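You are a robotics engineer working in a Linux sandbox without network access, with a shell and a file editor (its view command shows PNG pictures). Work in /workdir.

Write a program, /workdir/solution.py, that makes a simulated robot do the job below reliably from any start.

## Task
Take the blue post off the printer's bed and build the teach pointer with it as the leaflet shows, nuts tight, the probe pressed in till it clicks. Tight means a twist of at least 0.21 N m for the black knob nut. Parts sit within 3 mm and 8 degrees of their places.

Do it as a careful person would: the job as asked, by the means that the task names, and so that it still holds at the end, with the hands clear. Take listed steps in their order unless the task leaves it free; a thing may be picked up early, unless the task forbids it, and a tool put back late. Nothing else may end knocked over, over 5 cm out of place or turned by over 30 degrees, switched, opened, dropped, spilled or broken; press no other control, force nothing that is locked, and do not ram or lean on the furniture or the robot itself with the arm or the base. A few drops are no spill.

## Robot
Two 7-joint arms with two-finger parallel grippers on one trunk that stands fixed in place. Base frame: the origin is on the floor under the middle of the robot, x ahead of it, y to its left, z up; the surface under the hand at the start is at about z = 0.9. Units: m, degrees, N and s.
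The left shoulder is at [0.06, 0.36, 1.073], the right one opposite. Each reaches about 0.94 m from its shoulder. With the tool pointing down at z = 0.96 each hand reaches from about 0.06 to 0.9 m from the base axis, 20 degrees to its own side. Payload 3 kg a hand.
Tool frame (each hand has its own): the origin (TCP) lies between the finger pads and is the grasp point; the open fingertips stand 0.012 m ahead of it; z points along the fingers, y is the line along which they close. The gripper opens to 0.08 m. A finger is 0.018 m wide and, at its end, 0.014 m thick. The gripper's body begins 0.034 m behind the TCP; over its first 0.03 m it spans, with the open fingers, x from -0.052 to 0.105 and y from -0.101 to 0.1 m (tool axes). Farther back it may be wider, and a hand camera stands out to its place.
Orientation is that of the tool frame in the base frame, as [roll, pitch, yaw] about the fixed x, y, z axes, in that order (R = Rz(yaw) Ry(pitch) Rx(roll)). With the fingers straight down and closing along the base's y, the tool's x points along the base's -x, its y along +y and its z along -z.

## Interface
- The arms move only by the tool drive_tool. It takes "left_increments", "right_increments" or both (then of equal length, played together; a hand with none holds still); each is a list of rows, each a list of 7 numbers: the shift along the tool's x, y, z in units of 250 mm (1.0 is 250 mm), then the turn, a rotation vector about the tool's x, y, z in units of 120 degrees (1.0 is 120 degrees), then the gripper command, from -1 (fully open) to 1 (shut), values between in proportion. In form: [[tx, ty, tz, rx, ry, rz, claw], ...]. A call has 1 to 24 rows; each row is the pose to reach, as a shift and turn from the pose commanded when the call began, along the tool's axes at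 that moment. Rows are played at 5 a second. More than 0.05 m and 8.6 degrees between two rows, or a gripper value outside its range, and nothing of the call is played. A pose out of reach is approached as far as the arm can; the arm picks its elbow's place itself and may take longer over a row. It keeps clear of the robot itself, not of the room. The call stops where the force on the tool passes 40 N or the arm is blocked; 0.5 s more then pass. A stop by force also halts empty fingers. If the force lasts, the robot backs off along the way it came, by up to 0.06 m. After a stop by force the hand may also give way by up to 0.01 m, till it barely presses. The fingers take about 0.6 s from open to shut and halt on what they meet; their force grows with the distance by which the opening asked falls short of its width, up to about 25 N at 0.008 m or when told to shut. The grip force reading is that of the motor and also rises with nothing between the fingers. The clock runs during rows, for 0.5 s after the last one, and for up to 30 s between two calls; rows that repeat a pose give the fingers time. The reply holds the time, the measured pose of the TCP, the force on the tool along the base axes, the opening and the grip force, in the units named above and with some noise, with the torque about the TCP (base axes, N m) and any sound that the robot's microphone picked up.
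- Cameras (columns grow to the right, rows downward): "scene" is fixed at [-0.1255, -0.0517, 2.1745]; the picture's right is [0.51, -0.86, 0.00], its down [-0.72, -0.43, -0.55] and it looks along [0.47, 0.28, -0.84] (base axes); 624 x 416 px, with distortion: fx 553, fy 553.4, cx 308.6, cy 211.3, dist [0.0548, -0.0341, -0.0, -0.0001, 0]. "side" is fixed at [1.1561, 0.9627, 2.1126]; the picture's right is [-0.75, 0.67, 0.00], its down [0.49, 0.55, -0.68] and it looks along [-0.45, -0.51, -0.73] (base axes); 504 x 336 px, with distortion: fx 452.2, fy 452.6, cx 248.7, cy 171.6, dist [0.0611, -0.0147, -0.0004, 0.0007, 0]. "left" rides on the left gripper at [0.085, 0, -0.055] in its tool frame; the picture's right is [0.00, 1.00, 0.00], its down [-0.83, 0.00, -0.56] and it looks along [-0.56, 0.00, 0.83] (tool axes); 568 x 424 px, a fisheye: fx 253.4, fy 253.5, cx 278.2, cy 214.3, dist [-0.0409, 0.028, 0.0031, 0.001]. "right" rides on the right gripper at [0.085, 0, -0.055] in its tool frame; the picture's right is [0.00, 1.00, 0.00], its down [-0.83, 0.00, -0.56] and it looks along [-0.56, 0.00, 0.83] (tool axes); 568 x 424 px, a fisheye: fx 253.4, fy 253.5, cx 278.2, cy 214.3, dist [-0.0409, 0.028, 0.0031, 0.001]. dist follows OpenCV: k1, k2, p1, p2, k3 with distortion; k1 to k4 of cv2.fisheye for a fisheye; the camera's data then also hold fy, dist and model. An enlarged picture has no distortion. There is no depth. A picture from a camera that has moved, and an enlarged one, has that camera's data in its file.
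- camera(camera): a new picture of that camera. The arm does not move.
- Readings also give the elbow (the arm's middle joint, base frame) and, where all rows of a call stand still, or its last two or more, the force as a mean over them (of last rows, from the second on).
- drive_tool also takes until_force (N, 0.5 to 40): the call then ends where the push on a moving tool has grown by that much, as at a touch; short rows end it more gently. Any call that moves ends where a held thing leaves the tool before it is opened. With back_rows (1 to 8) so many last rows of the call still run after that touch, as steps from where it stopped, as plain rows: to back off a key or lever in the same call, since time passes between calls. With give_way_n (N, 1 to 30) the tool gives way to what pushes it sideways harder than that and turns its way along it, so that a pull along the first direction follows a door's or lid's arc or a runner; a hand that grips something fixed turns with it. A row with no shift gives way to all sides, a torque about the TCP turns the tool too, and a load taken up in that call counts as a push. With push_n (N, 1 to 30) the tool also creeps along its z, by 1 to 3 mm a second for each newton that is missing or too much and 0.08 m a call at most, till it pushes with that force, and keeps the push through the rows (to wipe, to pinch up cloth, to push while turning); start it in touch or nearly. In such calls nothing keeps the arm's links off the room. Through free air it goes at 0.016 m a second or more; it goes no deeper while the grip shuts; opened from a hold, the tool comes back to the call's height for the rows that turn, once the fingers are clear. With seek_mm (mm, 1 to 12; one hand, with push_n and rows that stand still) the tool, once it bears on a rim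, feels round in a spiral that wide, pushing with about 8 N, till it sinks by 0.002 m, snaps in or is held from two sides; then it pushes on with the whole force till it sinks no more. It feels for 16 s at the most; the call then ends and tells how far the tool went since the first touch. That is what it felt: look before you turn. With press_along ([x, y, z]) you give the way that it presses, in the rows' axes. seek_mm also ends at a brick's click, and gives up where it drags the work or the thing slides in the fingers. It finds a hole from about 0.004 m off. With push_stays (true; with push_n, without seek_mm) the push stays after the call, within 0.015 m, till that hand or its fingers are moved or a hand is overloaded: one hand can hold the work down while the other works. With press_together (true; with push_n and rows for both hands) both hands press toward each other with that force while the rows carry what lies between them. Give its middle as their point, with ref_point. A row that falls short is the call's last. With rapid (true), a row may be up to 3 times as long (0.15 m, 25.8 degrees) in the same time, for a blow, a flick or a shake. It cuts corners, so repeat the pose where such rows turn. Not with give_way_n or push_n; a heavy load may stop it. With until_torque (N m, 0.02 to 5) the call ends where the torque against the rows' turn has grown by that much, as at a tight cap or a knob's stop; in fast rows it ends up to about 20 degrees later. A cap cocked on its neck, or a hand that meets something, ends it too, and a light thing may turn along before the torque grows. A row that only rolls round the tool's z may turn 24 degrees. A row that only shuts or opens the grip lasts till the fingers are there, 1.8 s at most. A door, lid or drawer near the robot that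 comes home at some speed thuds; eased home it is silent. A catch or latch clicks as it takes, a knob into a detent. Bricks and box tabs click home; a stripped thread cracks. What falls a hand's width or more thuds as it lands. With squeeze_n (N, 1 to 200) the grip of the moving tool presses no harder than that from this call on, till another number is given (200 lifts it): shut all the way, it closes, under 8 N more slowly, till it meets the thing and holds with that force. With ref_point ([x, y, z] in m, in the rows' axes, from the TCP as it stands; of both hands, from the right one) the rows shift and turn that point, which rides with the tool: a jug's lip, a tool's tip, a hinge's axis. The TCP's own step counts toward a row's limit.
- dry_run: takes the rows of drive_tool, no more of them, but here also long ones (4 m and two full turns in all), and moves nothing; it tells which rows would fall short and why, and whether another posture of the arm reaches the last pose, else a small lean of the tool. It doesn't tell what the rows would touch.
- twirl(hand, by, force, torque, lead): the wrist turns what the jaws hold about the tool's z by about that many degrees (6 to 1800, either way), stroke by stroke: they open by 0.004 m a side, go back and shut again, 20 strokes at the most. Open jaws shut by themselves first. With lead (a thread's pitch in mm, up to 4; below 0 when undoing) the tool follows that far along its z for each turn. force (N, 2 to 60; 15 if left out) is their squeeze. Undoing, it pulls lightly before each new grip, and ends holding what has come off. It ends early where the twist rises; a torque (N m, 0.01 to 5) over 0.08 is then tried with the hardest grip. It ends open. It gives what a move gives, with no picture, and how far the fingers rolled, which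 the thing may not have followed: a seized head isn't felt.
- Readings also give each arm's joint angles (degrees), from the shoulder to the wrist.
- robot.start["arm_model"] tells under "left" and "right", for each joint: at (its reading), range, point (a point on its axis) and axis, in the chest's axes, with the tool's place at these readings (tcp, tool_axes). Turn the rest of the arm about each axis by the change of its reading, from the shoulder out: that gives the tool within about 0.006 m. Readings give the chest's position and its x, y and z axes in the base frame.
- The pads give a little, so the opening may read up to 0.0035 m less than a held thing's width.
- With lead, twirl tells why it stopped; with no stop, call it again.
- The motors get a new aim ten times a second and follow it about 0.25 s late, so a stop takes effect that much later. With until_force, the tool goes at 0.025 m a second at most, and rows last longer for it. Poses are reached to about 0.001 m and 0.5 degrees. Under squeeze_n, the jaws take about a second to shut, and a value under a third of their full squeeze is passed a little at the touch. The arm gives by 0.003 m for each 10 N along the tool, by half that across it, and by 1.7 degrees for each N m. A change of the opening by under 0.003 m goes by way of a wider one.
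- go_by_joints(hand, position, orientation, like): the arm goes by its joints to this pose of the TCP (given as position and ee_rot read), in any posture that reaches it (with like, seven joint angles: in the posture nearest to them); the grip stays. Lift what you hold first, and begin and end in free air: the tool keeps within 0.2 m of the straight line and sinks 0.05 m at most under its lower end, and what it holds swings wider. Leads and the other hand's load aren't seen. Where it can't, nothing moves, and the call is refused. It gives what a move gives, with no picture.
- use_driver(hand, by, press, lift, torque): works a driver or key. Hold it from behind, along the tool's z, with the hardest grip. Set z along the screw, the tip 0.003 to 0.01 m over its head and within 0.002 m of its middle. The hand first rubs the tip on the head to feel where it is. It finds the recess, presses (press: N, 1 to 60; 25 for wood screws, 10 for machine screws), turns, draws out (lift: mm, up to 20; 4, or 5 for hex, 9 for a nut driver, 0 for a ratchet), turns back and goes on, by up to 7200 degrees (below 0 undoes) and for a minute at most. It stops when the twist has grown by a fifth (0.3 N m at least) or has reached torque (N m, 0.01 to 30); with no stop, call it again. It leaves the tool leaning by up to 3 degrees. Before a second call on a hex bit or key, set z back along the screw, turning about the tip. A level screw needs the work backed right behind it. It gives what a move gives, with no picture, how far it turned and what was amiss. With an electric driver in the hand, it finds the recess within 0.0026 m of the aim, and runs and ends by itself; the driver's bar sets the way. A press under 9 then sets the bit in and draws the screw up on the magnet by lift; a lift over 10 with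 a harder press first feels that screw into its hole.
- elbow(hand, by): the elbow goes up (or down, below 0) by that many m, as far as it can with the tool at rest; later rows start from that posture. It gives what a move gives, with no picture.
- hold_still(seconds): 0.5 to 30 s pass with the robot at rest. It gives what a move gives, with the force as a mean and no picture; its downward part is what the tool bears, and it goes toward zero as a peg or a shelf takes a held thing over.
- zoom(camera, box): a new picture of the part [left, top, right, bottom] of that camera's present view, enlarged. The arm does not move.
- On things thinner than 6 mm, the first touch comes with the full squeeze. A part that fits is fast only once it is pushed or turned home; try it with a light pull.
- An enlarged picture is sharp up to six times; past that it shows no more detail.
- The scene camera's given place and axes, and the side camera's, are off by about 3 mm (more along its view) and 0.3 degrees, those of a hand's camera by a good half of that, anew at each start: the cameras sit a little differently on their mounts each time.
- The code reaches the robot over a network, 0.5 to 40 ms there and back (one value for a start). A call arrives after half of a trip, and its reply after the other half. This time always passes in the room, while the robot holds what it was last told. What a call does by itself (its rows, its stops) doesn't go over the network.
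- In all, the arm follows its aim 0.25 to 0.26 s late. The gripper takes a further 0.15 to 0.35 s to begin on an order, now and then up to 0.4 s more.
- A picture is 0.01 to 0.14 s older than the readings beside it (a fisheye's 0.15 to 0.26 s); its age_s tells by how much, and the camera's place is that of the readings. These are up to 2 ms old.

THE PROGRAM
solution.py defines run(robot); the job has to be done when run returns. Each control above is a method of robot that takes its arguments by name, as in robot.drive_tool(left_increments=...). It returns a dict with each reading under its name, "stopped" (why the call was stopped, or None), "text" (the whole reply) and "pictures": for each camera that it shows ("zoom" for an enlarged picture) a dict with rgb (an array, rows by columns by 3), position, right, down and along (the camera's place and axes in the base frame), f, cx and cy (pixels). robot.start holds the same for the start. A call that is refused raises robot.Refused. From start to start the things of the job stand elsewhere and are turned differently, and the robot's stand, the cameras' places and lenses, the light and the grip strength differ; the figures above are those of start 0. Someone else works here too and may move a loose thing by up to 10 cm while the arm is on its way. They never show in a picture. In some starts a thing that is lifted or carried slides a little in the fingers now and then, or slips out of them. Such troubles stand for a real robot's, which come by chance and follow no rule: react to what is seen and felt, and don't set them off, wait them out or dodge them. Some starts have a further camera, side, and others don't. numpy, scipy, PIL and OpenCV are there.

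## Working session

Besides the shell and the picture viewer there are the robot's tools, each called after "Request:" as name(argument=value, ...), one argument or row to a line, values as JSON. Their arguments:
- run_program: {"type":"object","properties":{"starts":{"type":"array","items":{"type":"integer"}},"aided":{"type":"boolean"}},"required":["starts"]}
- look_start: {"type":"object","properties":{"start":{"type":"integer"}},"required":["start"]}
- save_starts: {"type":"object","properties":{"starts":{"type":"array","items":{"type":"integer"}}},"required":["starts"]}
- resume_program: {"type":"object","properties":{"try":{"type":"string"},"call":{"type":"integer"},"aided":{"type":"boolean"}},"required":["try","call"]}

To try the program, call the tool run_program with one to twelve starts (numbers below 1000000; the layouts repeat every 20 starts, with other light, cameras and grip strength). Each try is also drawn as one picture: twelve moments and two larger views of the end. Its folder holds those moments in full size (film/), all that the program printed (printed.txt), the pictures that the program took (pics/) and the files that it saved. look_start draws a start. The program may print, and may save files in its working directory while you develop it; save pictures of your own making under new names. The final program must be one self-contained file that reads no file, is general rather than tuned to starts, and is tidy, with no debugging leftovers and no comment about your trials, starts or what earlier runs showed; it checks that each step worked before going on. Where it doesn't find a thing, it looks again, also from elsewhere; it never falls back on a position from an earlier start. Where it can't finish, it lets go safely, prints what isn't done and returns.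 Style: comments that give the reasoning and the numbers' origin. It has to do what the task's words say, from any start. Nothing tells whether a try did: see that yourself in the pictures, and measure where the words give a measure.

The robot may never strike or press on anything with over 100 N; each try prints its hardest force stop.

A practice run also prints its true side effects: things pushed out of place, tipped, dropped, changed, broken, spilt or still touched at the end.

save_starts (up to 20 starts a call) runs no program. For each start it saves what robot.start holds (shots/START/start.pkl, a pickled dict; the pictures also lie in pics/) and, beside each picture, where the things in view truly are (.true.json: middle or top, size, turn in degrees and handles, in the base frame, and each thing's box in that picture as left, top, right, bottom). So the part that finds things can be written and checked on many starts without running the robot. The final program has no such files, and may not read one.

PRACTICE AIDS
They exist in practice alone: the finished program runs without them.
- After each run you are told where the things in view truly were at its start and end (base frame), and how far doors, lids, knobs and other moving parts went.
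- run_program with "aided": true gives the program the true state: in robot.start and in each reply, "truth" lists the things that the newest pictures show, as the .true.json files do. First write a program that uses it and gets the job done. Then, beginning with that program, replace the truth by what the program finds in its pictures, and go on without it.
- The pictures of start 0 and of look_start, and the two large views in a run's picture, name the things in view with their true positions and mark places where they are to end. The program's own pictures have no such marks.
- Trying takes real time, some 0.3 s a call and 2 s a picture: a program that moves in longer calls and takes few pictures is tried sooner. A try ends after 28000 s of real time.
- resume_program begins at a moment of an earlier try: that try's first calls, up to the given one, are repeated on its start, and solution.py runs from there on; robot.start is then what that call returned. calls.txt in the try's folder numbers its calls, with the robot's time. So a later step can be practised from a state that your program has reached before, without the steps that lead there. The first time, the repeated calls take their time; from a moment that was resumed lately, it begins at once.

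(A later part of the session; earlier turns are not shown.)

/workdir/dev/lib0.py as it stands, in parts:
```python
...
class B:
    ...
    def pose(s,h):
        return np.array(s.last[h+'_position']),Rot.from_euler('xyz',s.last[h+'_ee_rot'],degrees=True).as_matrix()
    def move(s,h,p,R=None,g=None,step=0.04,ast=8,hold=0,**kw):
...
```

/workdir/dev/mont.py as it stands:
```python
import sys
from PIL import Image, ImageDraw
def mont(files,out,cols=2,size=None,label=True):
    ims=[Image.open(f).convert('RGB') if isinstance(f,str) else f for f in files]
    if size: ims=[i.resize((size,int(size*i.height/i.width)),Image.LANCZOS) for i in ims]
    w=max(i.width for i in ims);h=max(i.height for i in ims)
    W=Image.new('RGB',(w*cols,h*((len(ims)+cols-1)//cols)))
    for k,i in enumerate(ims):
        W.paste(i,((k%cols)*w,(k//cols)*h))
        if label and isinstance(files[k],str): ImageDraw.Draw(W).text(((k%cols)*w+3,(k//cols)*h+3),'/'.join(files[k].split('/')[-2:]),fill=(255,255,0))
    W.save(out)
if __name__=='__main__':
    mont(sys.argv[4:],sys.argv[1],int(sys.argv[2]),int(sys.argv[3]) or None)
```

```bash
cd /workdir/runs/004_start4; grep -v " None \[" printed.txt | cut -c1-420 | head -20; grep -o "{'name': 'flange stand[^}]*}" printed.txt;  grep -o "{'name': 'pointer kit[^}]*}" printed.txt; grep -o "{'name': 'filament pr[^}]*}" printed.txt; python3 ../../dev/mont.py /tmp/a.png 5 300 stand*.png
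```

```text
[{'name': 'blue printed part', 'centre': [0.848, 0.067, 1.058], 'size': [0.063, 0.063, 0.138], 'yaw': 113.0, 'tilt': 0, 'foot_top_z': [0.989, 1.127]}, {'name': 'pin adapter', 'centre': [0.5, 0.22, 0.915], 'size': [0.058, 0.058, 0.022], 'yaw': -70.0, 'tilt': 0, 'foot_top_z': [0.904, 0.926]}, {'name': 'clamp yoke', 'centre': [0.585, 0.19, 0.919], 'size': [0.139, 0.057, 0.01], 'yaw': -90.0, 'tilt': 0, 'foot_top_z': [0.9
right [0.6024 0.03   1.1089] -> [0.5976, -0.0218, 1.1262] [176.0, -17.0, -179.4] [2.9, 2.2, -1.0] 0.08 stopped in row 12 (left hand): the force on the tool passed its limit at 60 N (the readings are from after the stop) (hand on the other arm); the commanded pose is now the measured one [-11.9, 33.2, 56.3, 77.6, -13.0, 93.0, 42.5]
right [0.6024 0.03   1.1089] -> [0.6039, -0.0043, 1.1285] [175.5, -17.7, -179.3] [-0.8, 0.5, -0.4] 0.08 stopped in row 3 (right hand): the force on the tool passed its limit at 58 N (the readings are from after the stop) (hand on the other arm); the commanded pose is now the measured one [-6.6, 37.3, 54.3, 70.6, -14.2, 95.8, 43.8]
right [0.4935 0.03   1.1075] -> [0.5918, -0.0047, 1.1263] [177.7, -12.9, 178.8] [-0.6, -0.1, 0.1] 0.08 stopped in row 3 (right hand): the force on the tool passed its limit at 40 N (the readings are from after the stop); the commanded pose is now the measured one [-9.1, 31.6, 54.8, 79.0, -14.7, 89.7, 45.6]
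right [0.4935 0.03   1.1075] -> [0.5674, -0.0024, 1.1292] [176.0, -4.8, 174.6] [-3.3, -2.4, 4.2] 0.08 stopped in row 3 (left hand): the force on the tool passed its limit at 46 N (the readings are from after the stop) (hand on the other arm); the commanded pose is now the measured one [-15.7, 20.5, 57.2, 93.7, -11.1, 75.8, 48.3]
right [ 5.1990e-01 -1.0000e-04  1.1118e+00] -> [0.5641, -0.0115, 1.1233] [173.9, -2.0, -173.0] [-0.1, 0.2, 0.3] 0.08 stopped in row 4 (left hand): the force on the tool passed its limit at 55 N (the readings are from after the stop) (hand on the other arm); the commanded pose is now the measured one [-20.5, 16.7, 59.8, 99.3, -8.6, 70.9, 33.9]
right [ 5.1990e-01 -1.0000e-04  1.1118e+00] -> [0.5569, -0.0125, 1.1206] [173.4, 1.8, -162.4] [1.9, -1.5, 1.3] 0.08 stopped in row 4 (left hand): the force on the tool passed its limit at 53 N (the readings are from after the stop) (hand on the other arm); the commanded pose is now the measured one [-24.5, 13.1, 62.6, 103.9, -6.4, 66.2, 21.8]
right [0.55   0.0017 1.1149] -> [0.5663, -0.0138, 1.1146] [174.4, 1.6, -135.4] [-0.2, -1.9, -0.7] 0.08 stopped in row 6 (right hand): the force on the tool passed its limit at 47 N (the readings are from after the stop) (hand on the other arm); the commanded pose is now the measured one [-22.9, 18.7, 63.0, 99.7, -11.6, 70.9, -2.3]
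right [0.55   0.0017 1.1149] -> [0.5646, -0.0074, 1.1143] [174.9, 2.7, -121.3] [1.6, 0.0, 1.2] 0.08 stopped in row 5 (left hand): the force on the tool passed its limit at 54 N (the readings are from after the stop) (hand on the other arm); the commanded pose is now the measured one [-22.5, 19.9, 63.7, 99.0, -12.8, 71.4, -15.1]
right [0.5289 0.0511 1.1146] -> [0.5719, -0.0019, 1.1177] [178.4, 1.5, -112.2] [0.9, 0.3, 0.5] 0.08 stopped in row 5 (left hand): the force on the tool passed its limit at 40 N (the readings are from after the stop) (hand on the other arm); the commanded pose is now the measured one [-18.7, 21.5, 61.9, 96.1, -17.6, 73.4, -21.4]
right [0.5289 0.0511 1.1146] -> [0.575, 0.0078, 1.1205] [-179.8, 0.0, -105.5] [0.8, 0.0, 0.1] 0.08 stopped in row 5 (left hand): the force on the tool passed its limit at 42 N (the readings are from after the stop) (hand on the other arm); the commanded pose is now the measured one [-24.0, 35.4, 77.4, 92.0, -35.1, 81.0, -17.6]
right [0.53   0.05   1.1149] -> [0.562, 0.0077, 1.1229] [177.4, 6.7, -130.7] [-0.3, 0.9, 2.4] 0.08 stopped in row 6 (left hand): the force on the tool passed its limit at 56 N (the readings are from after the stop) (hand on the other arm); the commanded pose is now the measured one [-34.3, 44.2, 90.9, 99.7, -43.4, 76.6, 13.4]
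right [0.53   0.05   1.1149] -> [0.5641, 0.0065, 1.1211] [177.2, 6.5, -129.9] [-0.2, 0.6, 0.6] 0.08 stopped in row 1 (right hand): the force on the tool passed its limit at 40 N (the readings are from after the stop) (hand on the other arm); the commanded pose is now the measured one [-34.0, 44.3, 90.5, 99.3, -43.3, 76.8, 12.4]
right [ 0.7158 -0.086   1.0119] -> [0.6878, -0.0764, 1.0266] [178.6, -17.6, -175.5] [-0.2, 1.1, 0.8] 0.08 stopped in row 9 (right hand): the arm was blocked (hand on something outside); the commanded pose is now the measured one [-10.1, 56.3, 61.7, 60.7, -35.7, 99.3, 36.6]
right [ 0.7158 -0.086   1.0119] -> [0.6976, -0.078, 1.0205] [179.0, -18.7, -177.0] [-5.0, 0.4, -8.7] 0.08 stopped in row 2 (right hand): the arm was blocked (hand on something outside); the commanded pose is now the measured one [-6.9, 58.4, 59.6, 54.9, -35.8, 101.7, 36.2]
right [ 0.6586 -0.086   1.0275] -> [0.6965, -0.0774, 1.0202] [179.3, -17.3, -177.3] [0.1, 0.7, -0.3] 0.08 stopped in row 2 (right hand): the arm was blocked; the commanded pose is now the measured one [-8.4, 57.2, 59.9, 58.2, -35.9, 99.3, 37.0]
{'name': 'flange stand', 'centre': [0.55, 0.03, 0.946], 'size': [0.144, 0.09, 0.085], 'yaw': -90.0, 'tilt': 0, 'foot_top_z': [0.904, 0.989]}
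{'name': 'pointer kit tray', 'centre': [0.54, 0.03, 0.907], 'size': [0.52, 0.2, 0.014], 'yaw': -90.0, 'tilt': 0, 'foot_top_z': [0.9, 0.914]}
```

View /tmp/a.png

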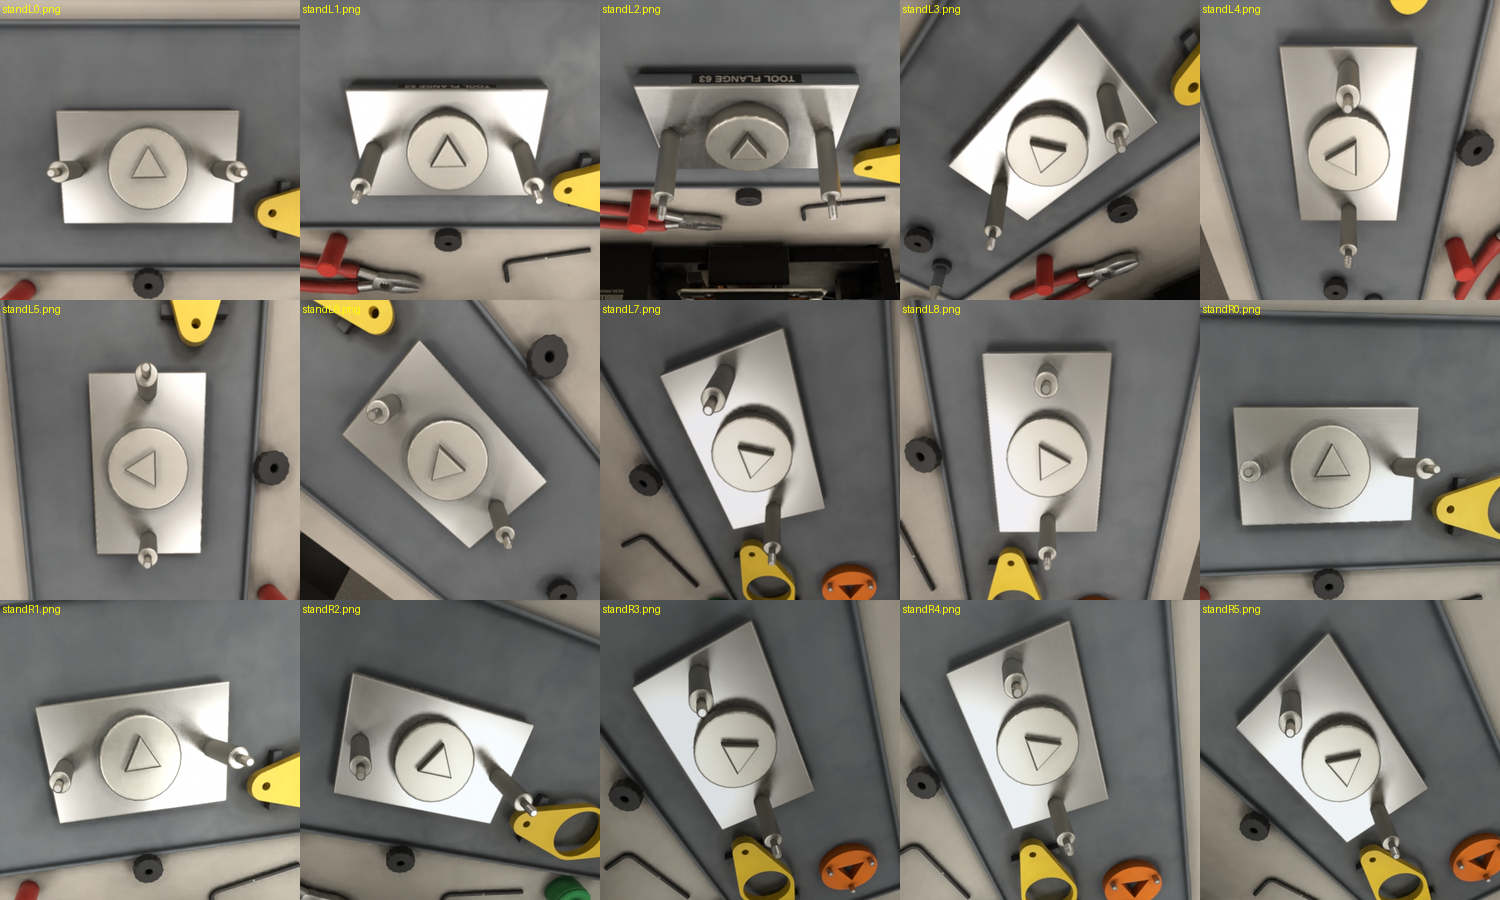

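View /workdir/runs/004_start4/film.png

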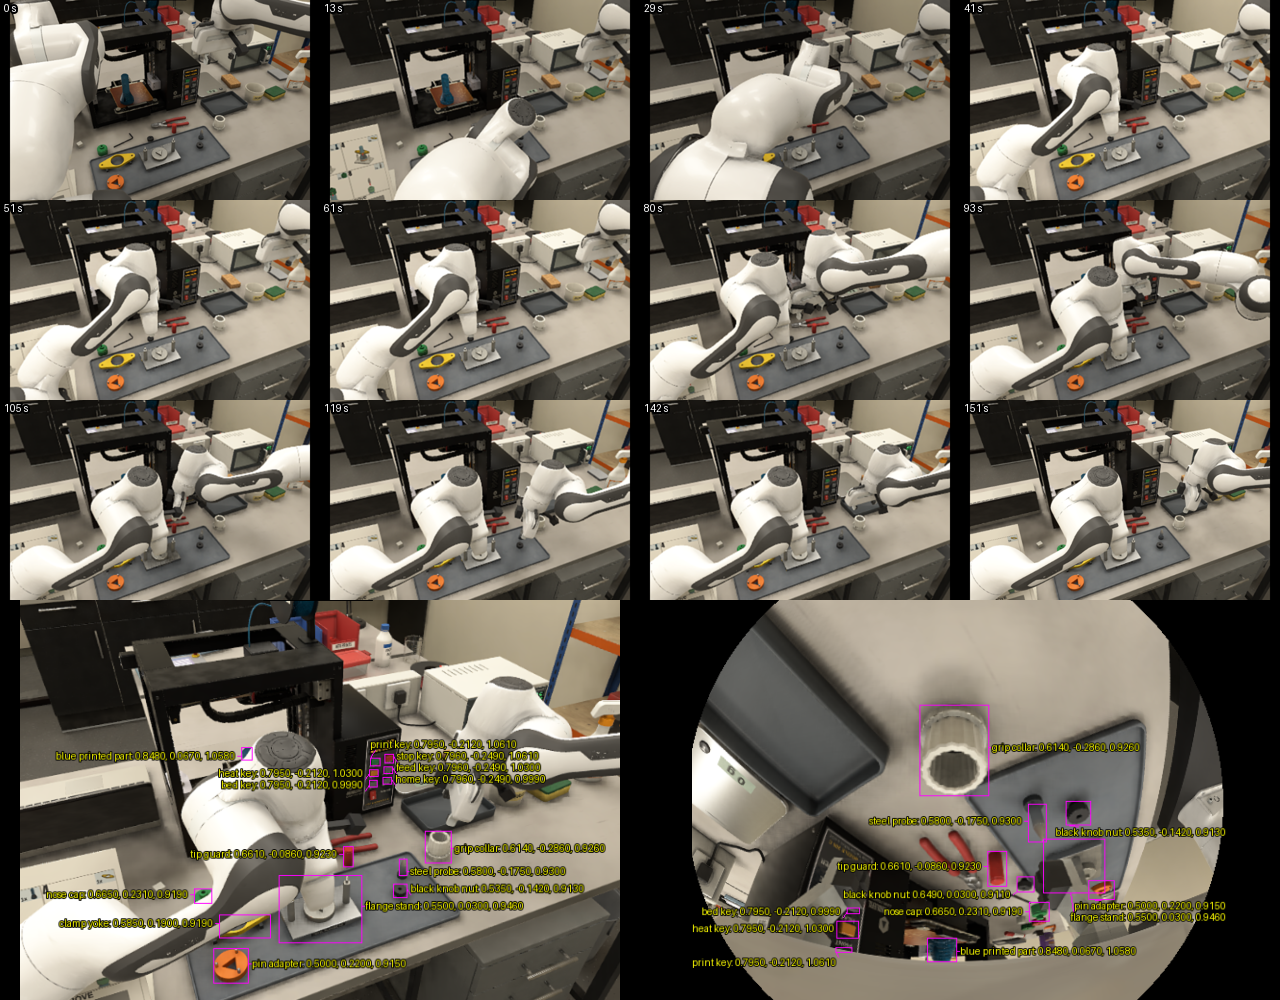

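```bash
cd /workdir/runs/004_start4; python3 ../../dev/mont.py /tmp/a.png 6 250 adapter?.png yoke?.png cap?.png post?.png postb?.png guard?.png nut?.png probe?.png collar?.png; grep "^left" printed.txt | awk 'NR%2==0' | sed 's/.*None//' | tr '\n' ' '
```

```text
 [13.8, 27.7, 19.6, 73.9, 1.9, 96.8, 32.5]  [15.4, -1.7, 21.0, 115.1, -4.4, 60.4, 38.3]  [13.7, -17.6, 28.7, 141.6, -25.9, 31.9, 62.8]  [27.2, -7.9, 5.0, 125.1, 4.7, 50.3, -15.3]  [27.2, 1.2, 2.4, 111.4, 7.6, 63.8, -63.8]  [37.4, 20.7, 6.6, 84.0, -16.5, 89.5, -43.7]  [28.4, 4.7, 9.5, 106.1, -8.5, 68.5, -94.2]  [-21.8, 83.3, 117.2, 100.2, -84.4, 119.6, -208.9]  [-16.5, 92.4, 124.1, 100.3, -93.5, 128.7, -208.6]  [-25.6, 86.9, 118.8, 99.4, -81.0, 115.6, -193.3]  [-26.6, 98.6, 124.9, 103.2, -85.2, 122.4, -208.8]  [-26.6, 98.6, 124.9, 103.2, -85.2, 122.4, -208.8]  [-26.6, 98.6, 124.9, 103.2, -85.2, 122.4, -208.8]  [-26.6, 98.6, 124.9, 103.2, -85.2, 122.4, -208.8]  [-26.6, 98.6, 124.9, 103.2, -85.2, 122.4, -208.8]  [-26.6, 98.6, 124.9, 103.2, -85.2, 122.4, -208.8]  [-26.6, 98.6, 124.9, 103.2, -85.2, 122.4, -208.8]  [-26.6, 98.6, 124.9, 103.2, -85.2, 122.4, -208.8]  [-26.6, 98.6, 124.9, 103.2, -85.2, 122.4, -208.8]  [-26.6, 98.6, 124.9, 103.2, -85.2, 122.4, -208.8]  [-27.0, 98.7, 124.9, 103.6, -85.0, 122.4, -208.7]  [-27.0, 98.7, 124.9, 103.6, -85.0, 122.4, -208.7]  [-27.3, 98.9, 125.1, 103.8, -84.7, 122.3, -208.8]  [-27.4, 98.7, 125.2, 103.7, -84.6, 122.4, -208.9]  [-27.6, 98.6, 125.3, 103.6, -84.5, 122.4, -209.0]  [-27.9, 98.6, 125.5, 103.7, -84.2, 122.4, -208.8]  [-27.9, 98.5, 125.5, 103.6, -84.1, 122.4, -208.8] 
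```

View /tmp/a.png

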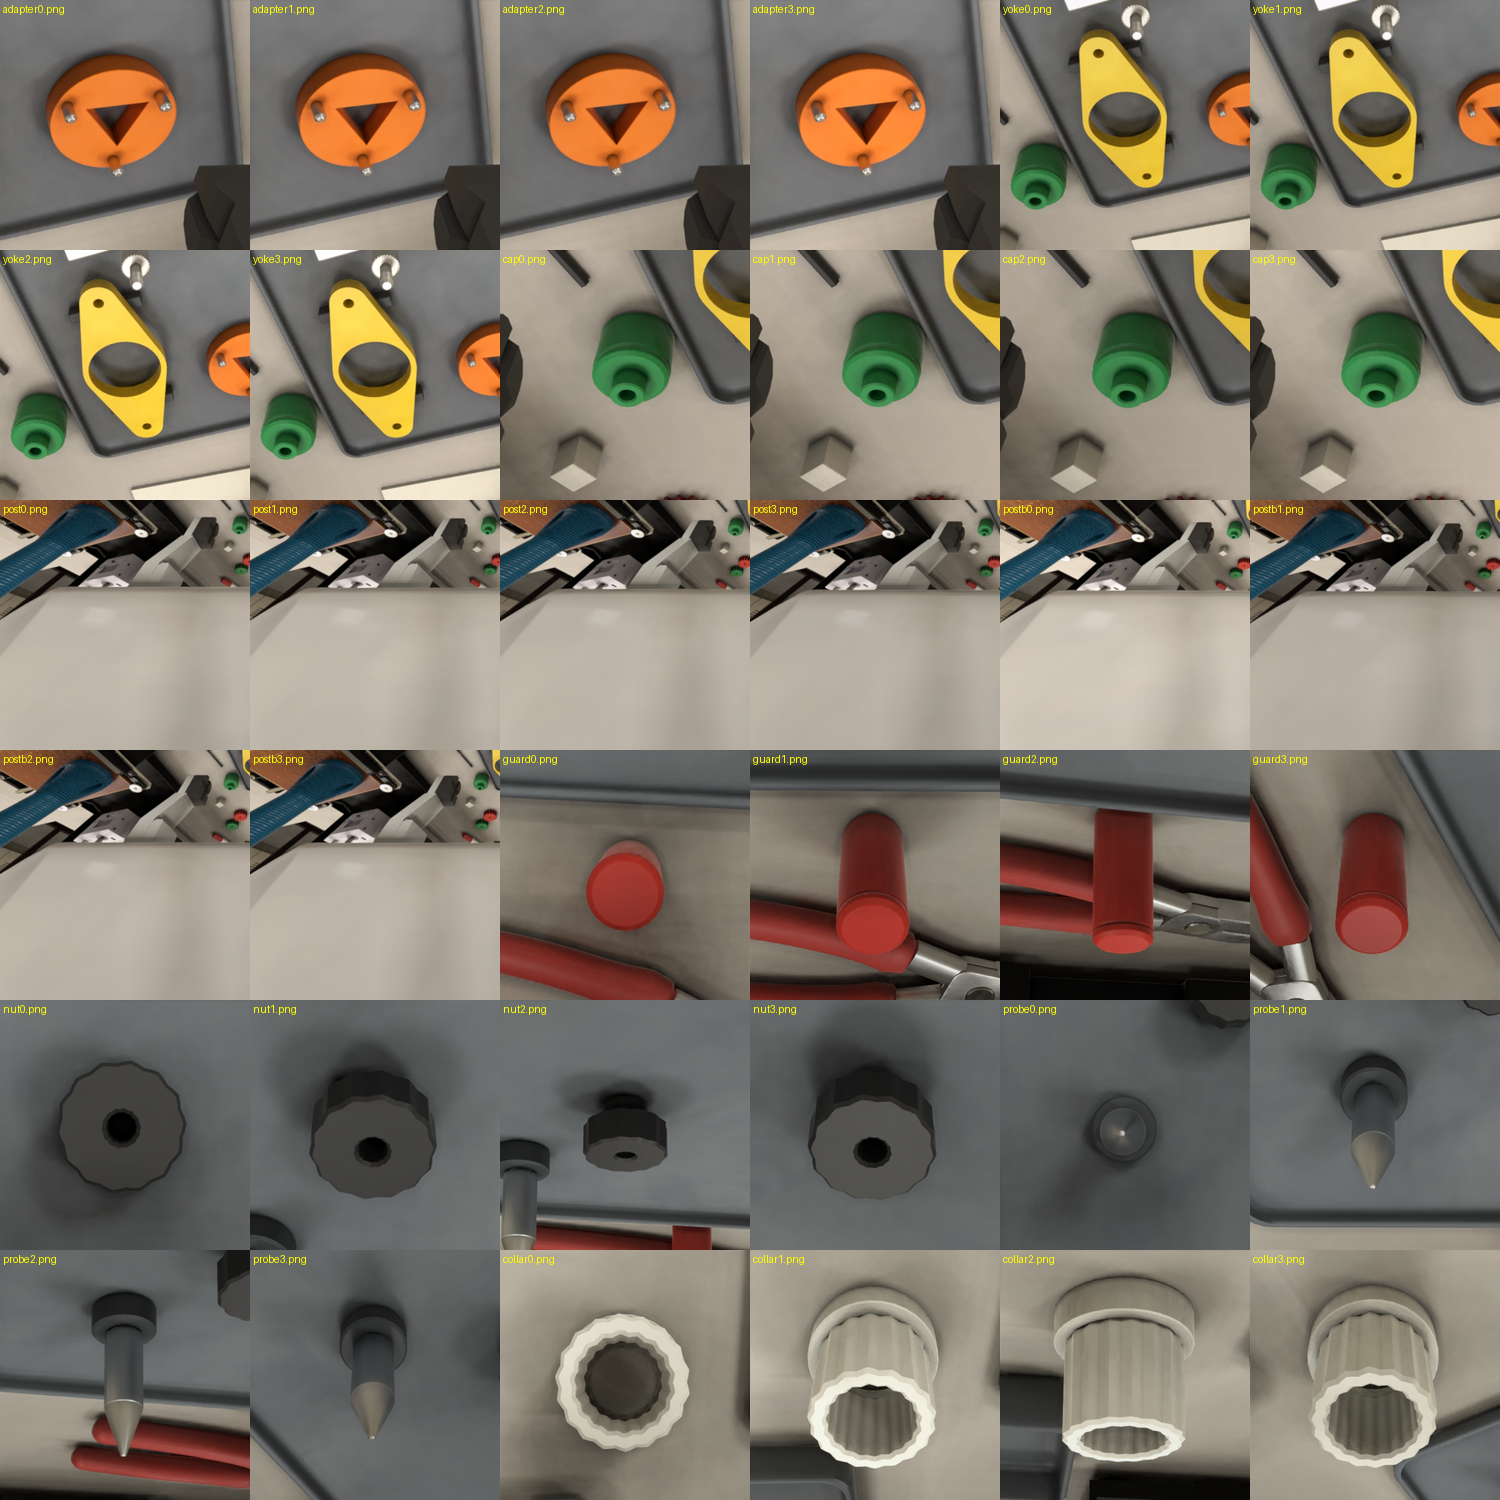

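```bash
mkdir -p /workdir/src; cd /workdir; cat > src/10_geom.py <<'EOF'
import cv2
import numpy as np
from scipy.spatial.transform import Rotation

MM = 0.001
UP = np.array([0.0, 0.0, 1.0])


# ---------------------------------------------------------------- frames

def turn(axis, degrees):
    return Rotation.from_euler(axis, degrees, degrees=True).as_matrix()


def from_rotvec(radians):
    return Rotation.from_rotvec(radians).as_matrix()


def unit(v):
    v = np.asarray(v, float)
    return v / np.maximum(np.linalg.norm(v, axis=-1, keepdims=True), 1e-12)


def wrap(degrees, period=360.0):
    return (degrees + period / 2) % period - period / 2


def heading(v):
    return float(np.degrees(np.arctan2(v[1], v[0])))


def angle_between(a, b):
    return float(np.degrees(np.arccos(np.clip(unit(a) @ unit(b), -1, 1))))


def swing(a, b):
    """The smallest rotation that takes direction a to direction b."""
    return from_rotvec(unit(np.cross(a, b)) * np.radians(angle_between(a, b)))


class Pose:
    """A rigid placement. a * b chains two of them; a(points) carries points out of a's frame."""

    def __init__(self, p=(0, 0, 0), R=np.eye(3)):
        self.p = np.array(p, float)
        self.R = np.array(R, float)

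    def __mul__(self, other):
        return Pose(self(other.p), self.R @ other.R)

    def __call__(self, points):
        return np.asarray(points, float) @ self.R.T + self.p

    def inv(self):
        return Pose(-self.R.T @ self.p, self.R.T)

    def shifted(self, by):
        return Pose(self.p + by, self.R)

    def raised(self, by):
        return self.shifted(by * UP)

    def nudged(self, step):
        """Moved by a small shift and rotation vector along its own axes."""
        return self * Pose(step[:3], from_rotvec(step[3:]))

    def step_to(self, other):
        rel = self.inv() * other
        return np.r_[rel.p, Rotation.from_matrix(rel.R).as_rotvec()]

    @property
    def axis(self):
        return self.R[:, 2]

    @property
    def yaw(self):
        return heading(swing(self.axis, UP) @ self.R[:, 0])

    @property
    def tilt(self):
        return angle_between(self.axis, UP)


def upright(p, yaw=0.0):
    return Pose(p, turn('z', yaw))


# ---------------------------------------------------------------- solids

def ring(radius, count, at=(0, 0), phase=0.0):
    a = np.radians(phase) + np.arange(count) * 2 * np.pi / count
    return np.c_[at[0] + radius * np.cos(a), at[1] + radius * np.sin(a)]


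def along_segments(starts, ends, spacing):
    """Points and directions spread over straight edges, off their very ends."""
    points, directions = [np.zeros((0, 3))], [np.zeros((0, 3))]
    for a, b in zip(starts, ends):
        count = max(1, int(np.linalg.norm(b - a) / spacing))
        points.append(a + np.outer((np.arange(count) + 0.5) / count, b - a))
        directions.append(np.tile(unit(b - a), (count, 1)))
    return np.vstack(points), np.vstack(directions)


class Piece:
    """A body made from a flat section, which is kept as a raster to test points against."""
    CELL = 0.2 * MM
    SPACING = 1.5 * MM

    def rasterise(self, outline, holes=()):
        self.corner = outline.min(0) - 4 * self.CELL
        columns, rows = ((outline.max(0) - self.corner) / self.CELL).astype(int) + 5
        raster = np.zeros((rows, columns), np.uint8)
        for polygon, value in [(outline, 1)] + [(hole, 0) for hole in holes]:
            cv2.fillPoly(raster, [np.round((polygon - self.corner) / self.CELL).astype(np.int32)], value)
        # Shaved a little, so that an edge does not hide itself.
        self.raster = cv2.erode(raster, np.ones((5, 5), np.uint8)).astype(bool)

    def in_section(self, u, v):
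        rows, columns = self.raster.shape
        i = np.clip(np.round((u - self.corner[0]) / self.CELL), 0, columns - 1).astype(int)
        j = np.clip(np.round((v - self.corner[1]) / self.CELL), 0, rows - 1).astype(int)
        return self.raster[j, i]


class Lathe(Piece):
    """A turned body. profile: (radius, height) in mm; a third entry of 0 marks a rim too soft to show."""

    def __init__(self, profile, at=(0, 0)):
        self.at = np.array([at[0], at[1], 0.0]) * MM
        self.profile = np.array([p[:2] for p in profile], float) * MM
        self.rims = [rz for rz, p in zip(self.profile, profile) if rz[0] > 0.5 * MM and len(p) == 2]
        section = self.profile.copy()
        section[section[:, 0] == 0, 0] = -1 * MM
        self.rasterise(section)
        radius, (low, high) = self.profile[:, 0].max(), np.percentile(self.profile[:, 1], [0, 100])
        self.box = self.at + np.array([[-radius, -radius, low], [radius, radius, high]])

    def inside(self, points):
        q = points - self.at
        return self.in_section(np.hypot(q[..., 0], q[..., 1]), q[..., 2])

    def edges(self, eye):
        points, directions = [], []
        for radius, z in self.rims:
            circle = ring(1.0, int(np.clip(2 * np.pi * radius / self.SPACING, 16, 90)))
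            points.append(np.c_[circle * radius, np.full(len(circle), z)])
            directions.append(np.c_[-circle[:, 1], circle[:, 0], np.zeros(len(circle))])
        # The outline of each cone or cylinder: where its surface normal is square to the line of sight.
        eye = eye - self.at
        reach, bearing = np.hypot(eye[0], eye[1]), np.arctan2(eye[1], eye[0])
        starts, ends = [], []
        for (r0, z0), (r1, z1) in zip(self.profile[:-1], self.profile[1:]):
            if z1 - z0 < 2 * MM:
                continue
            cosine = (r0 + (r1 - r0) / (z1 - z0) * (eye[2] - z0)) / max(reach, 1e-9)
            if abs(cosine) < 0.98:
                for a in (bearing + np.arccos(cosine), bearing - np.arccos(cosine)):
                    starts.append(np.array([r0 * np.cos(a), r0 * np.sin(a), z0]))
                    ends.append(np.array([r1 * np.cos(a), r1 * np.sin(a), z1]))
        sides = along_segments(starts, ends, self.SPACING)
        return np.vstack(points + [sides[0]]) + self.at, np.vstack(directions + [sides[1]])


class Prism(Piece):
    """An outline with holes (mm), drawn up between two heights. Only the named faces' edges are used."""

    def __init__(self, outline, low, high, holes=(), faces=('top', 'bottom')):
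        loops = [np.array(loop, float) * MM for loop in [outline, *holes]]
        self.low, self.high = low * MM, high * MM
        self.rasterise(loops[0], loops[1:])
        self.box = np.array([[*loops[0].min(0), self.low], [*loops[0].max(0), self.high]])
        heights = [{'top': self.high, 'bottom': self.low}[face] for face in faces]
        starts = [np.r_[corner, z] for z in heights for loop in loops for corner in loop]
        ends = [np.r_[corner, z] for z in heights for loop in loops for corner in np.roll(loop, -1, 0)]
        self.lines = along_segments(starts, ends, self.SPACING)

    def inside(self, points):
        z = points[..., 2]
        return (z > self.low + 0.3 * MM) & (z < self.high - 0.3 * MM) & self.in_section(points[..., 0], points[..., 1])

    def edges(self, eye):
        return self.lines


class Solid:
    """Pieces joined into one thing. Its frame has z along its axis and the origin under its foot."""

    def __init__(self, *pieces):
        self.pieces = pieces
        boxes = np.array([piece.box for piece in pieces])
        self.box = np.array([boxes[:, 0].min(0), boxes[:, 1].max(0)])
        self.middle = self.box.mean(0)
        self.height = self.box[1, 2]
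        self.corners = np.array([[self.box[i, 0], self.box[j, 1], self.box[k, 2]]
                                 for i in (0, 1) for j in (0, 1) for k in (0, 1)])

    def edges(self, eye):
        found = [piece.edges(eye) for piece in self.pieces]
        return np.vstack([f[0] for f in found]), np.vstack([f[1] for f in found])

    def hides(self, points, eye):
        """Which of the points this solid hides from the eye (all in its own frame)."""
        hidden = np.zeros(len(points), bool)
        rays = eye - points
        rays[np.abs(rays) < 1e-9] = 1e-9
        for piece in self.pieces:
            crossings = (piece.box[:, None] - points) / rays
            enter = np.maximum(crossings.min(0).max(1), 0)
            leave = np.minimum(crossings.max(0).min(1), 1)
            i = np.flatnonzero((leave > enter) & ~hidden)
            t = enter[i, None] + (leave - enter)[i, None] * np.linspace(0, 1, 40) ** 1.5
            hidden[i] = piece.inside(points[i, None] + t[..., None] * rays[i, None]).any(1)
        return hidden
EOF
cat > dev/dv.py <<'EOF'
import sys,pickle,glob,json
sys.path.insert(0,'/workdir/dev')
from mont import mont
from PIL import Image
exec(open('/workdir/src/10_geom.py').read())
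np.set_printoptions(precision=3,suppress=True,linewidth=180)
class V0:
    def __init__(s,f):
        p=pickle.load(open(f,'rb')); s.p=p; s.name=f
        s.img=cv2.GaussianBlur(p['rgb'].astype(np.float32),(0,0),1.0)
        s.cam0=Pose(p['position'],np.c_[p['right'],p['down'],p['along']]); s.cam=s.cam0
        s.hand=p['hand']; s.tool=Pose(p['tool_p'],p['tool_R'])
    def project(s,P,cam=None):
        c=(cam or s.cam).inv()(P); return c[:,:2]/c[:,2:]*s.p['f']+[s.p['cx'],s.p['cy']]
def measure(v,uv,n,rng,thr=2.0):
    s=np.arange(-rng-1,rng+1.01,.5); t=np.c_[-n[:,1],n[:,0]]
    prof=0
    for k in (-2,0,2):
        g=(uv[:,None]+k*t[:,None]+s[None,:,None]*n[:,None]).astype(np.float32)
        prof=prof+cv2.remap(v.img,g[...,0],g[...,1],cv2.INTER_CUBIC,borderMode=cv2.BORDER_REPLICATE)/3
    G=np.linalg.norm(prof[:,2:]-prof[:,:-2],axis=2); s=s[1:-1]
    pk=(G[:,1:-1]>G[:,:-2])&(G[:,1:-1]>=G[:,2:])&(G[:,1:-1]>thr)
    sc=np.where(pk,np.sqrt(G[:,1:-1])*np.exp(-.5*(s[1:-1]/(rng*.6))**2),0)
    j=sc.argmax(1)+1; i=np.arange(len(uv))
    a,b,c=G[i,j-1],G[i,j],G[i,j+1]
    return s[j]+.5*.5*(a-c)/np.minimum(a-2*b+c,-1e-6), sc.max(1)>0
def draw(v,solid,pose,scale=1):
    eye=pose.inv()(v.cam.p); P,T=solid.edges(eye); P=P[~solid.hides(P,eye)]
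    im=cv2.resize(v.p['rgb'],None,fx=scale,fy=scale,interpolation=cv2.INTER_CUBIC)
    for u in (v.project(pose(P))+.5)*scale-.5: cv2.circle(im,(int(round(u[0]*16)),int(round(u[1]*16))),16,(255,0,255),-1,cv2.LINE_AA,4)
    return Image.fromarray(im)
def shapefit(views,make,par,pose,free,posefree=(0,1),cal=None,calfree=False,rngs=(20,12,8,5,3,3,2,2),prior=3.0):
    """par: dict of mm; cal: dict hand-> 6-vector"""
    par=dict(par); cal={h:np.array((cal or {}).get(h,np.zeros(6)),float) for h in ('left','right')}
    def cam(v,cal): return v.tool.nudged(cal[v.hand])*v.tool.inv()*v.cam0
    for rng in rngs:
        S=make(par); alts=[make({**par,k:par[k]+1e-4}) for k in free]
        J=[];r=[];per=[]
        for v in views:
            v.cam=cam(v,cal); eye=pose.inv()(v.cam.p); P,T=S.edges(eye); vis=~S.hides(P,eye)
            uv=v.project(pose(P)); t=unit(v.project(pose(P+T*1e-4))-uv); n=np.c_[-t[:,1],t[:,0]]
            vis&=(uv>5).all(1)&(uv<np.array(v.img.shape[1::-1])-5).all(1)
            d,ok=measure(v,uv,n,rng); ok&=vis
            cols=[]
            for A in alts:
                Q=A.edges(eye)[0]
                cols.append(((v.project(pose(Q))-uv)*n).sum(1)/1e-4 if len(Q)==len(P) else np.zeros(len(P)))
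            for k in posefree:
                e=np.zeros(6);e[k]=1e-6 if k<3 else 1e-6*17.45; cols.append(((v.project(pose.nudged(e)(P))-uv)*n).sum(1)/1e-3)
            if calfree:
                for h in ('left','right'):
                    for k in range(6):
                        c2={a:b.copy() for a,b in cal.items()}; c2[h][k]+=1e-6 if k<3 else 1e-6*17.45
                        cols.append(((v.project(pose(P),cam(v,c2))-uv)*n).sum(1)/1e-3)
            J.append(np.array(cols).T[ok]); r.append(d[ok]); per.append(np.median(np.abs(d[ok])))
        J=np.vstack(J);r=np.concatenate(r); x=np.zeros(J.shape[1])
        for it in range(10):
            w=1/(1+((r-J@x)/(rng/4))**2)
            x=np.linalg.solve((J.T*w)@J+np.eye(len(x))*prior,(J.T*w)@r)
        for k,dx in zip(free,x): par[k]+=dx
        x=x[len(free):]; e=np.zeros(6)
        for k,dx in zip(posefree,x): e[k]=dx*(1e-3 if k<3 else .01745)
        pose=pose.nudged(e); x=x[len(posefree):]
        if calfree:
            sc=np.array([1e-3]*3+[.01745]*3); cal['left']+=x[:6]*sc; cal['right']+=x[6:]*sc
    for v in views: v.cam=cam(v,cal)
    print({k:round(float(v),2) for k,v in par.items()}); print('pose',pose.p*1000,round(pose.yaw,2),round(pose.tilt,2),'med',np.array(per))
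    if calfree:
        for h in cal: print(h,cal[h][:3]*1000,np.degrees(cal[h][3:]))
    return par,pose,cal
def rect(a,b): return [(-a,-b),(a,-b),(a,b),(-a,b)]
EOF
cat > dev/m_stand.py <<'EOF'
from dv import *
views=[V0(f) for f in sorted(glob.glob('/workdir/runs/004_start4/stand*.pkl'))]
def make(p):
    return Solid(Prism(rect(p['a'],p['b']),0,p['h'],faces=('top',)),Lathe([(0,p['h']),(p['fr'],p['h'],0),(p['fr'],p['fh']),(0,p['fh'])]),
      Prism(ring(p['tr'],3,phase=180),p['fh'],p['th'],faces=('top',)),
      *[Lathe([(0,p['h']),(p['pr'],p['h'],0),(p['pr'],p['ph']),(p['sr'],p['ph'],0),(p['sr'],p['sh']-1,0),(p['st'],p['sh']),(0,p['sh'])],at=(0,s*p['py'])) for s in(-1,1)])
par=dict(a=45,b=72,h=10,fr=31.5,fh=20,tr=15,th=25,pr=7,ph=68,sr=3,st=2.3,sh=85,py=58)
pose=upright([.55,.03,.904],0)
if len(sys.argv)>1:
    par,pose,cal=shapefit(views,make,par,pose,[k for k in par if k not in('b',)],posefree=(5,),calfree=True,rngs=(20,20,12,12,8,8,5,5,3,3,2,2,2))
    pickle.dump(cal,open('/tmp/cal4.pkl','wb'))
mont([draw(views[i],make(par),pose) for i in (0,2,3,10)],'/tmp/a.png',2)
EOF
cd dev; python3 m_stand.py 1
```

```text
{'a': 45.05, 'b': 72.0, 'h': 12.11, 'fr': 31.16, 'fh': 23.82, 'tr': 14.63, 'th': 29.35, 'pr': 6.94, 'ph': 67.12, 'sr': 2.9, 'st': 1.9, 'sh': 84.32, 'py': 59.07}
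pose [550.  30. 904.] -1.46 0.0 med [0.642 0.562 0.456 0.537 1.059 0.56  0.845 0.67  1.372 0.635 0.943 0.981 0.95  1.024 0.709]
left [ 1.899  5.022 -2.008] [0.679 0.104 1.66 ]
right [ 8.439  2.029 -3.323] [ 0.719 -2.392  1.277]
```

View /tmp/a.png

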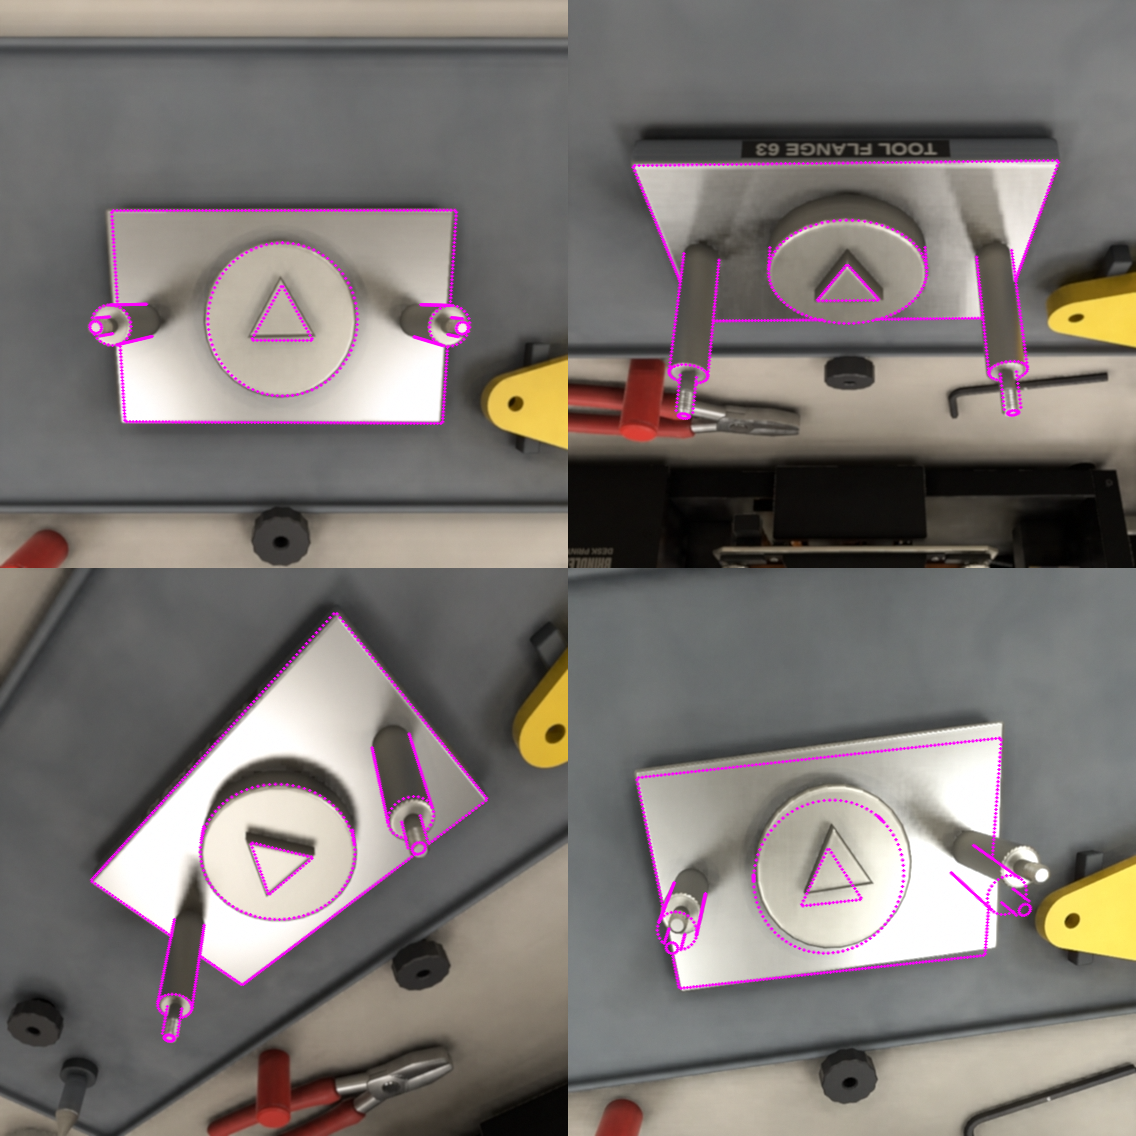

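```bash
cd /workdir/dev; cat > m_stand.py <<'EOF'
from dv import *
views=[V0(f) for f in sorted(glob.glob('/workdir/runs/004_start4/standL*.pkl'))][:7]
def make(p):
    return Solid(Prism(rect(p['a'],p['b']),0,p['h'],faces=('top',)),Lathe([(0,p['h']),(p['fr'],p['h'],0),(p['fr'],p['fh']),(0,p['fh'])]),
      Prism(ring(p['tr'],3,phase=180),p['fh'],p['th'],faces=('top',)),
      *[Lathe([(0,p['h']),(p['pr'],p['h'],0),(p['pr'],p['ph']),(p['sr'],p['ph'],0),(p['sr'],p['sh']-1,0),(p['st'],p['sh']),(0,p['sh'])],at=(0,s*p['py'])) for s in(-1,1)])
par=dict(a=45,b=72,h=12,fr=31.5,fh=24,tr=15,th=30,pr=7,ph=68,sr=3,st=2.3,sh=85,py=59)
pose=upright([.55,.03,.904],0)
par,pose,cal=shapefit(views,make,par,pose,[k for k in par if k not in('b',)],posefree=(0,1,5,),rngs=(20,12,8,8,5,5))
par,pose,cal=shapefit(views,make,par,pose,[k for k in par],posefree=(0,1,5,),calfree=True,rngs=(8,8,8,5,5,5,5,3,3,2,2,2),prior=1)
pickle.dump(cal,open('/tmp/cal4.pkl','wb'))
mont([draw(views[i],make(par),pose) for i in (0,2,3,6)],'/tmp/a.png',2)
EOF
python3 m_stand.py 1
```

```text
{'a': 44.27, 'b': 72.0, 'h': 14.07, 'fr': 30.71, 'fh': 26.99, 'tr': 14.13, 'th': 31.84, 'pr': 6.81, 'ph': 68.71, 'sr': 2.41, 'st': 0.88, 'sh': 87.07, 'py': 57.26}
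pose [548.681  27.678 904.   ] -0.19 0.0 med [1.398 2.26  1.371 0.858 1.069 1.032 1.563]
{'a': 44.09, 'b': 70.7, 'h': 13.0, 'fr': 30.29, 'fh': 24.55, 'tr': 15.74, 'th': 29.58, 'pr': 6.82, 'ph': 67.21, 'sr': 2.8, 'st': 1.92, 'sh': 84.02, 'py': 57.56}
pose [550.789  29.082 904.   ] 0.01 0.0 med [0.286 0.288 0.496 0.271 0.333 0.273 0.428]
left [-0.305  2.252  2.203] [-0.026 -0.012  0.019]
right [0. 0. 0.] [0. 0. 0.]
```

```bash
cd /workdir/dev; cat >> m_stand.py <<'EOF'
par=dict(a=45,b=72,h=12,fr=31.5,fh=24,tr=16,th=29,pr=7,ph=67,sr=3,st=2.0,sh=85,py=59)
for z in (0.902,0.904,.906):
  pose=upright([.5508,.029,z],0)
  par2,pose,cal2=shapefit(views,make,par,pose,[],posefree=(0,1,2,5,),cal=cal,calfree=True,rngs=(8,8,8,5,5,5,5),prior=.3)
  par2,pose,cal2=shapefit(views,make,par,pose,[k for k in par if k not in 'b h'.split()],posefree=(0,1,2,5,),cal=cal2,calfree=True,rngs=(5,5,5,5,3,3,3,3,2,2,2),prior=.3)
mont([draw(views[i],make(par2),pose) for i in (0,2,3,6)],'/tmp/a.png',2)
EOF
python3 m_stand.py 1 | grep -v "^right" | tail -18
```

```text
{'a': 45.0, 'b': 72.0, 'h': 12.0, 'fr': 31.5, 'fh': 24.0, 'tr': 16.0, 'th': 29.0, 'pr': 7.0, 'ph': 67.0, 'sr': 3.0, 'st': 2.0, 'sh': 85.0, 'py': 59.0}
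pose [550.75   29.083 904.404] 0.0 0.0 med [0.419 0.541 0.594 0.607 0.499 0.432 0.675]
left [ 1.88   2.409 -2.726] [ 0.016 -0.052  0.045]
{'a': 44.9, 'b': 72.0, 'h': 12.0, 'fr': 30.84, 'fh': 23.77, 'tr': 16.12, 'th': 28.86, 'pr': 6.94, 'ph': 67.14, 'sr': 2.85, 'st': 1.95, 'sh': 84.33, 'py': 58.62}
pose [550.779  29.075 904.444] 0.01 0.0 med [0.272 0.289 0.473 0.272 0.325 0.293 0.429]
left [ 1.36   2.272 -1.886] [-0.029 -0.01   0.018]
{'a': 45.0, 'b': 72.0, 'h': 12.0, 'fr': 31.5, 'fh': 24.0, 'tr': 16.0, 'th': 29.0, 'pr': 7.0, 'ph': 67.0, 'sr': 3.0, 'st': 2.0, 'sh': 85.0, 'py': 59.0}
pose [550.75   29.083 904.401] 0.0 0.0 med [0.419 0.539 0.597 0.602 0.506 0.436 0.679]
left [ 1.88   2.408 -2.721] [ 0.015 -0.053  0.045]
{'a': 44.89, 'b': 72.0, 'h': 12.0, 'fr': 30.84, 'fh': 23.76, 'tr': 16.14, 'th': 28.86, 'pr': 6.94, 'ph': 67.15, 'sr': 2.85, 'st': 1.95, 'sh': 84.33, 'py': 58.62}
pose [550.778  29.074 904.445] 0.01 0.0 med [0.276 0.288 0.47  0.269 0.328 0.292 0.427]
left [ 1.356  2.266 -1.884] [-0.03  -0.008  0.018]
{'a': 45.0, 'b': 72.0, 'h': 12.0, 'fr': 31.5, 'fh': 24.0, 'tr': 16.0, 'th': 29.0, 'pr': 7.0, 'ph': 67.0, 'sr': 3.0, 'st': 2.0, 'sh': 85.0, 'py': 59.0}
pose [550.75   29.084 904.402] 0.0 0.0 med [0.419 0.565 0.6   0.601 0.493 0.433 0.679]
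left [ 1.885  2.405 -2.726] [ 0.014 -0.054  0.046]
{'a': 44.9, 'b': 72.0, 'h': 12.0, 'fr': 30.84, 'fh': 23.77, 'tr': 16.1, 'th': 28.87, 'pr': 6.94, 'ph': 67.15, 'sr': 2.85, 'st': 1.95, 'sh': 84.34, 'py': 58.62}
pose [550.778  29.075 904.442] 0.01 0.0 med [0.275 0.29  0.472 0.265 0.332 0.304 0.43 ]
left [ 1.358  2.267 -1.886] [-0.03  -0.009  0.018]
```

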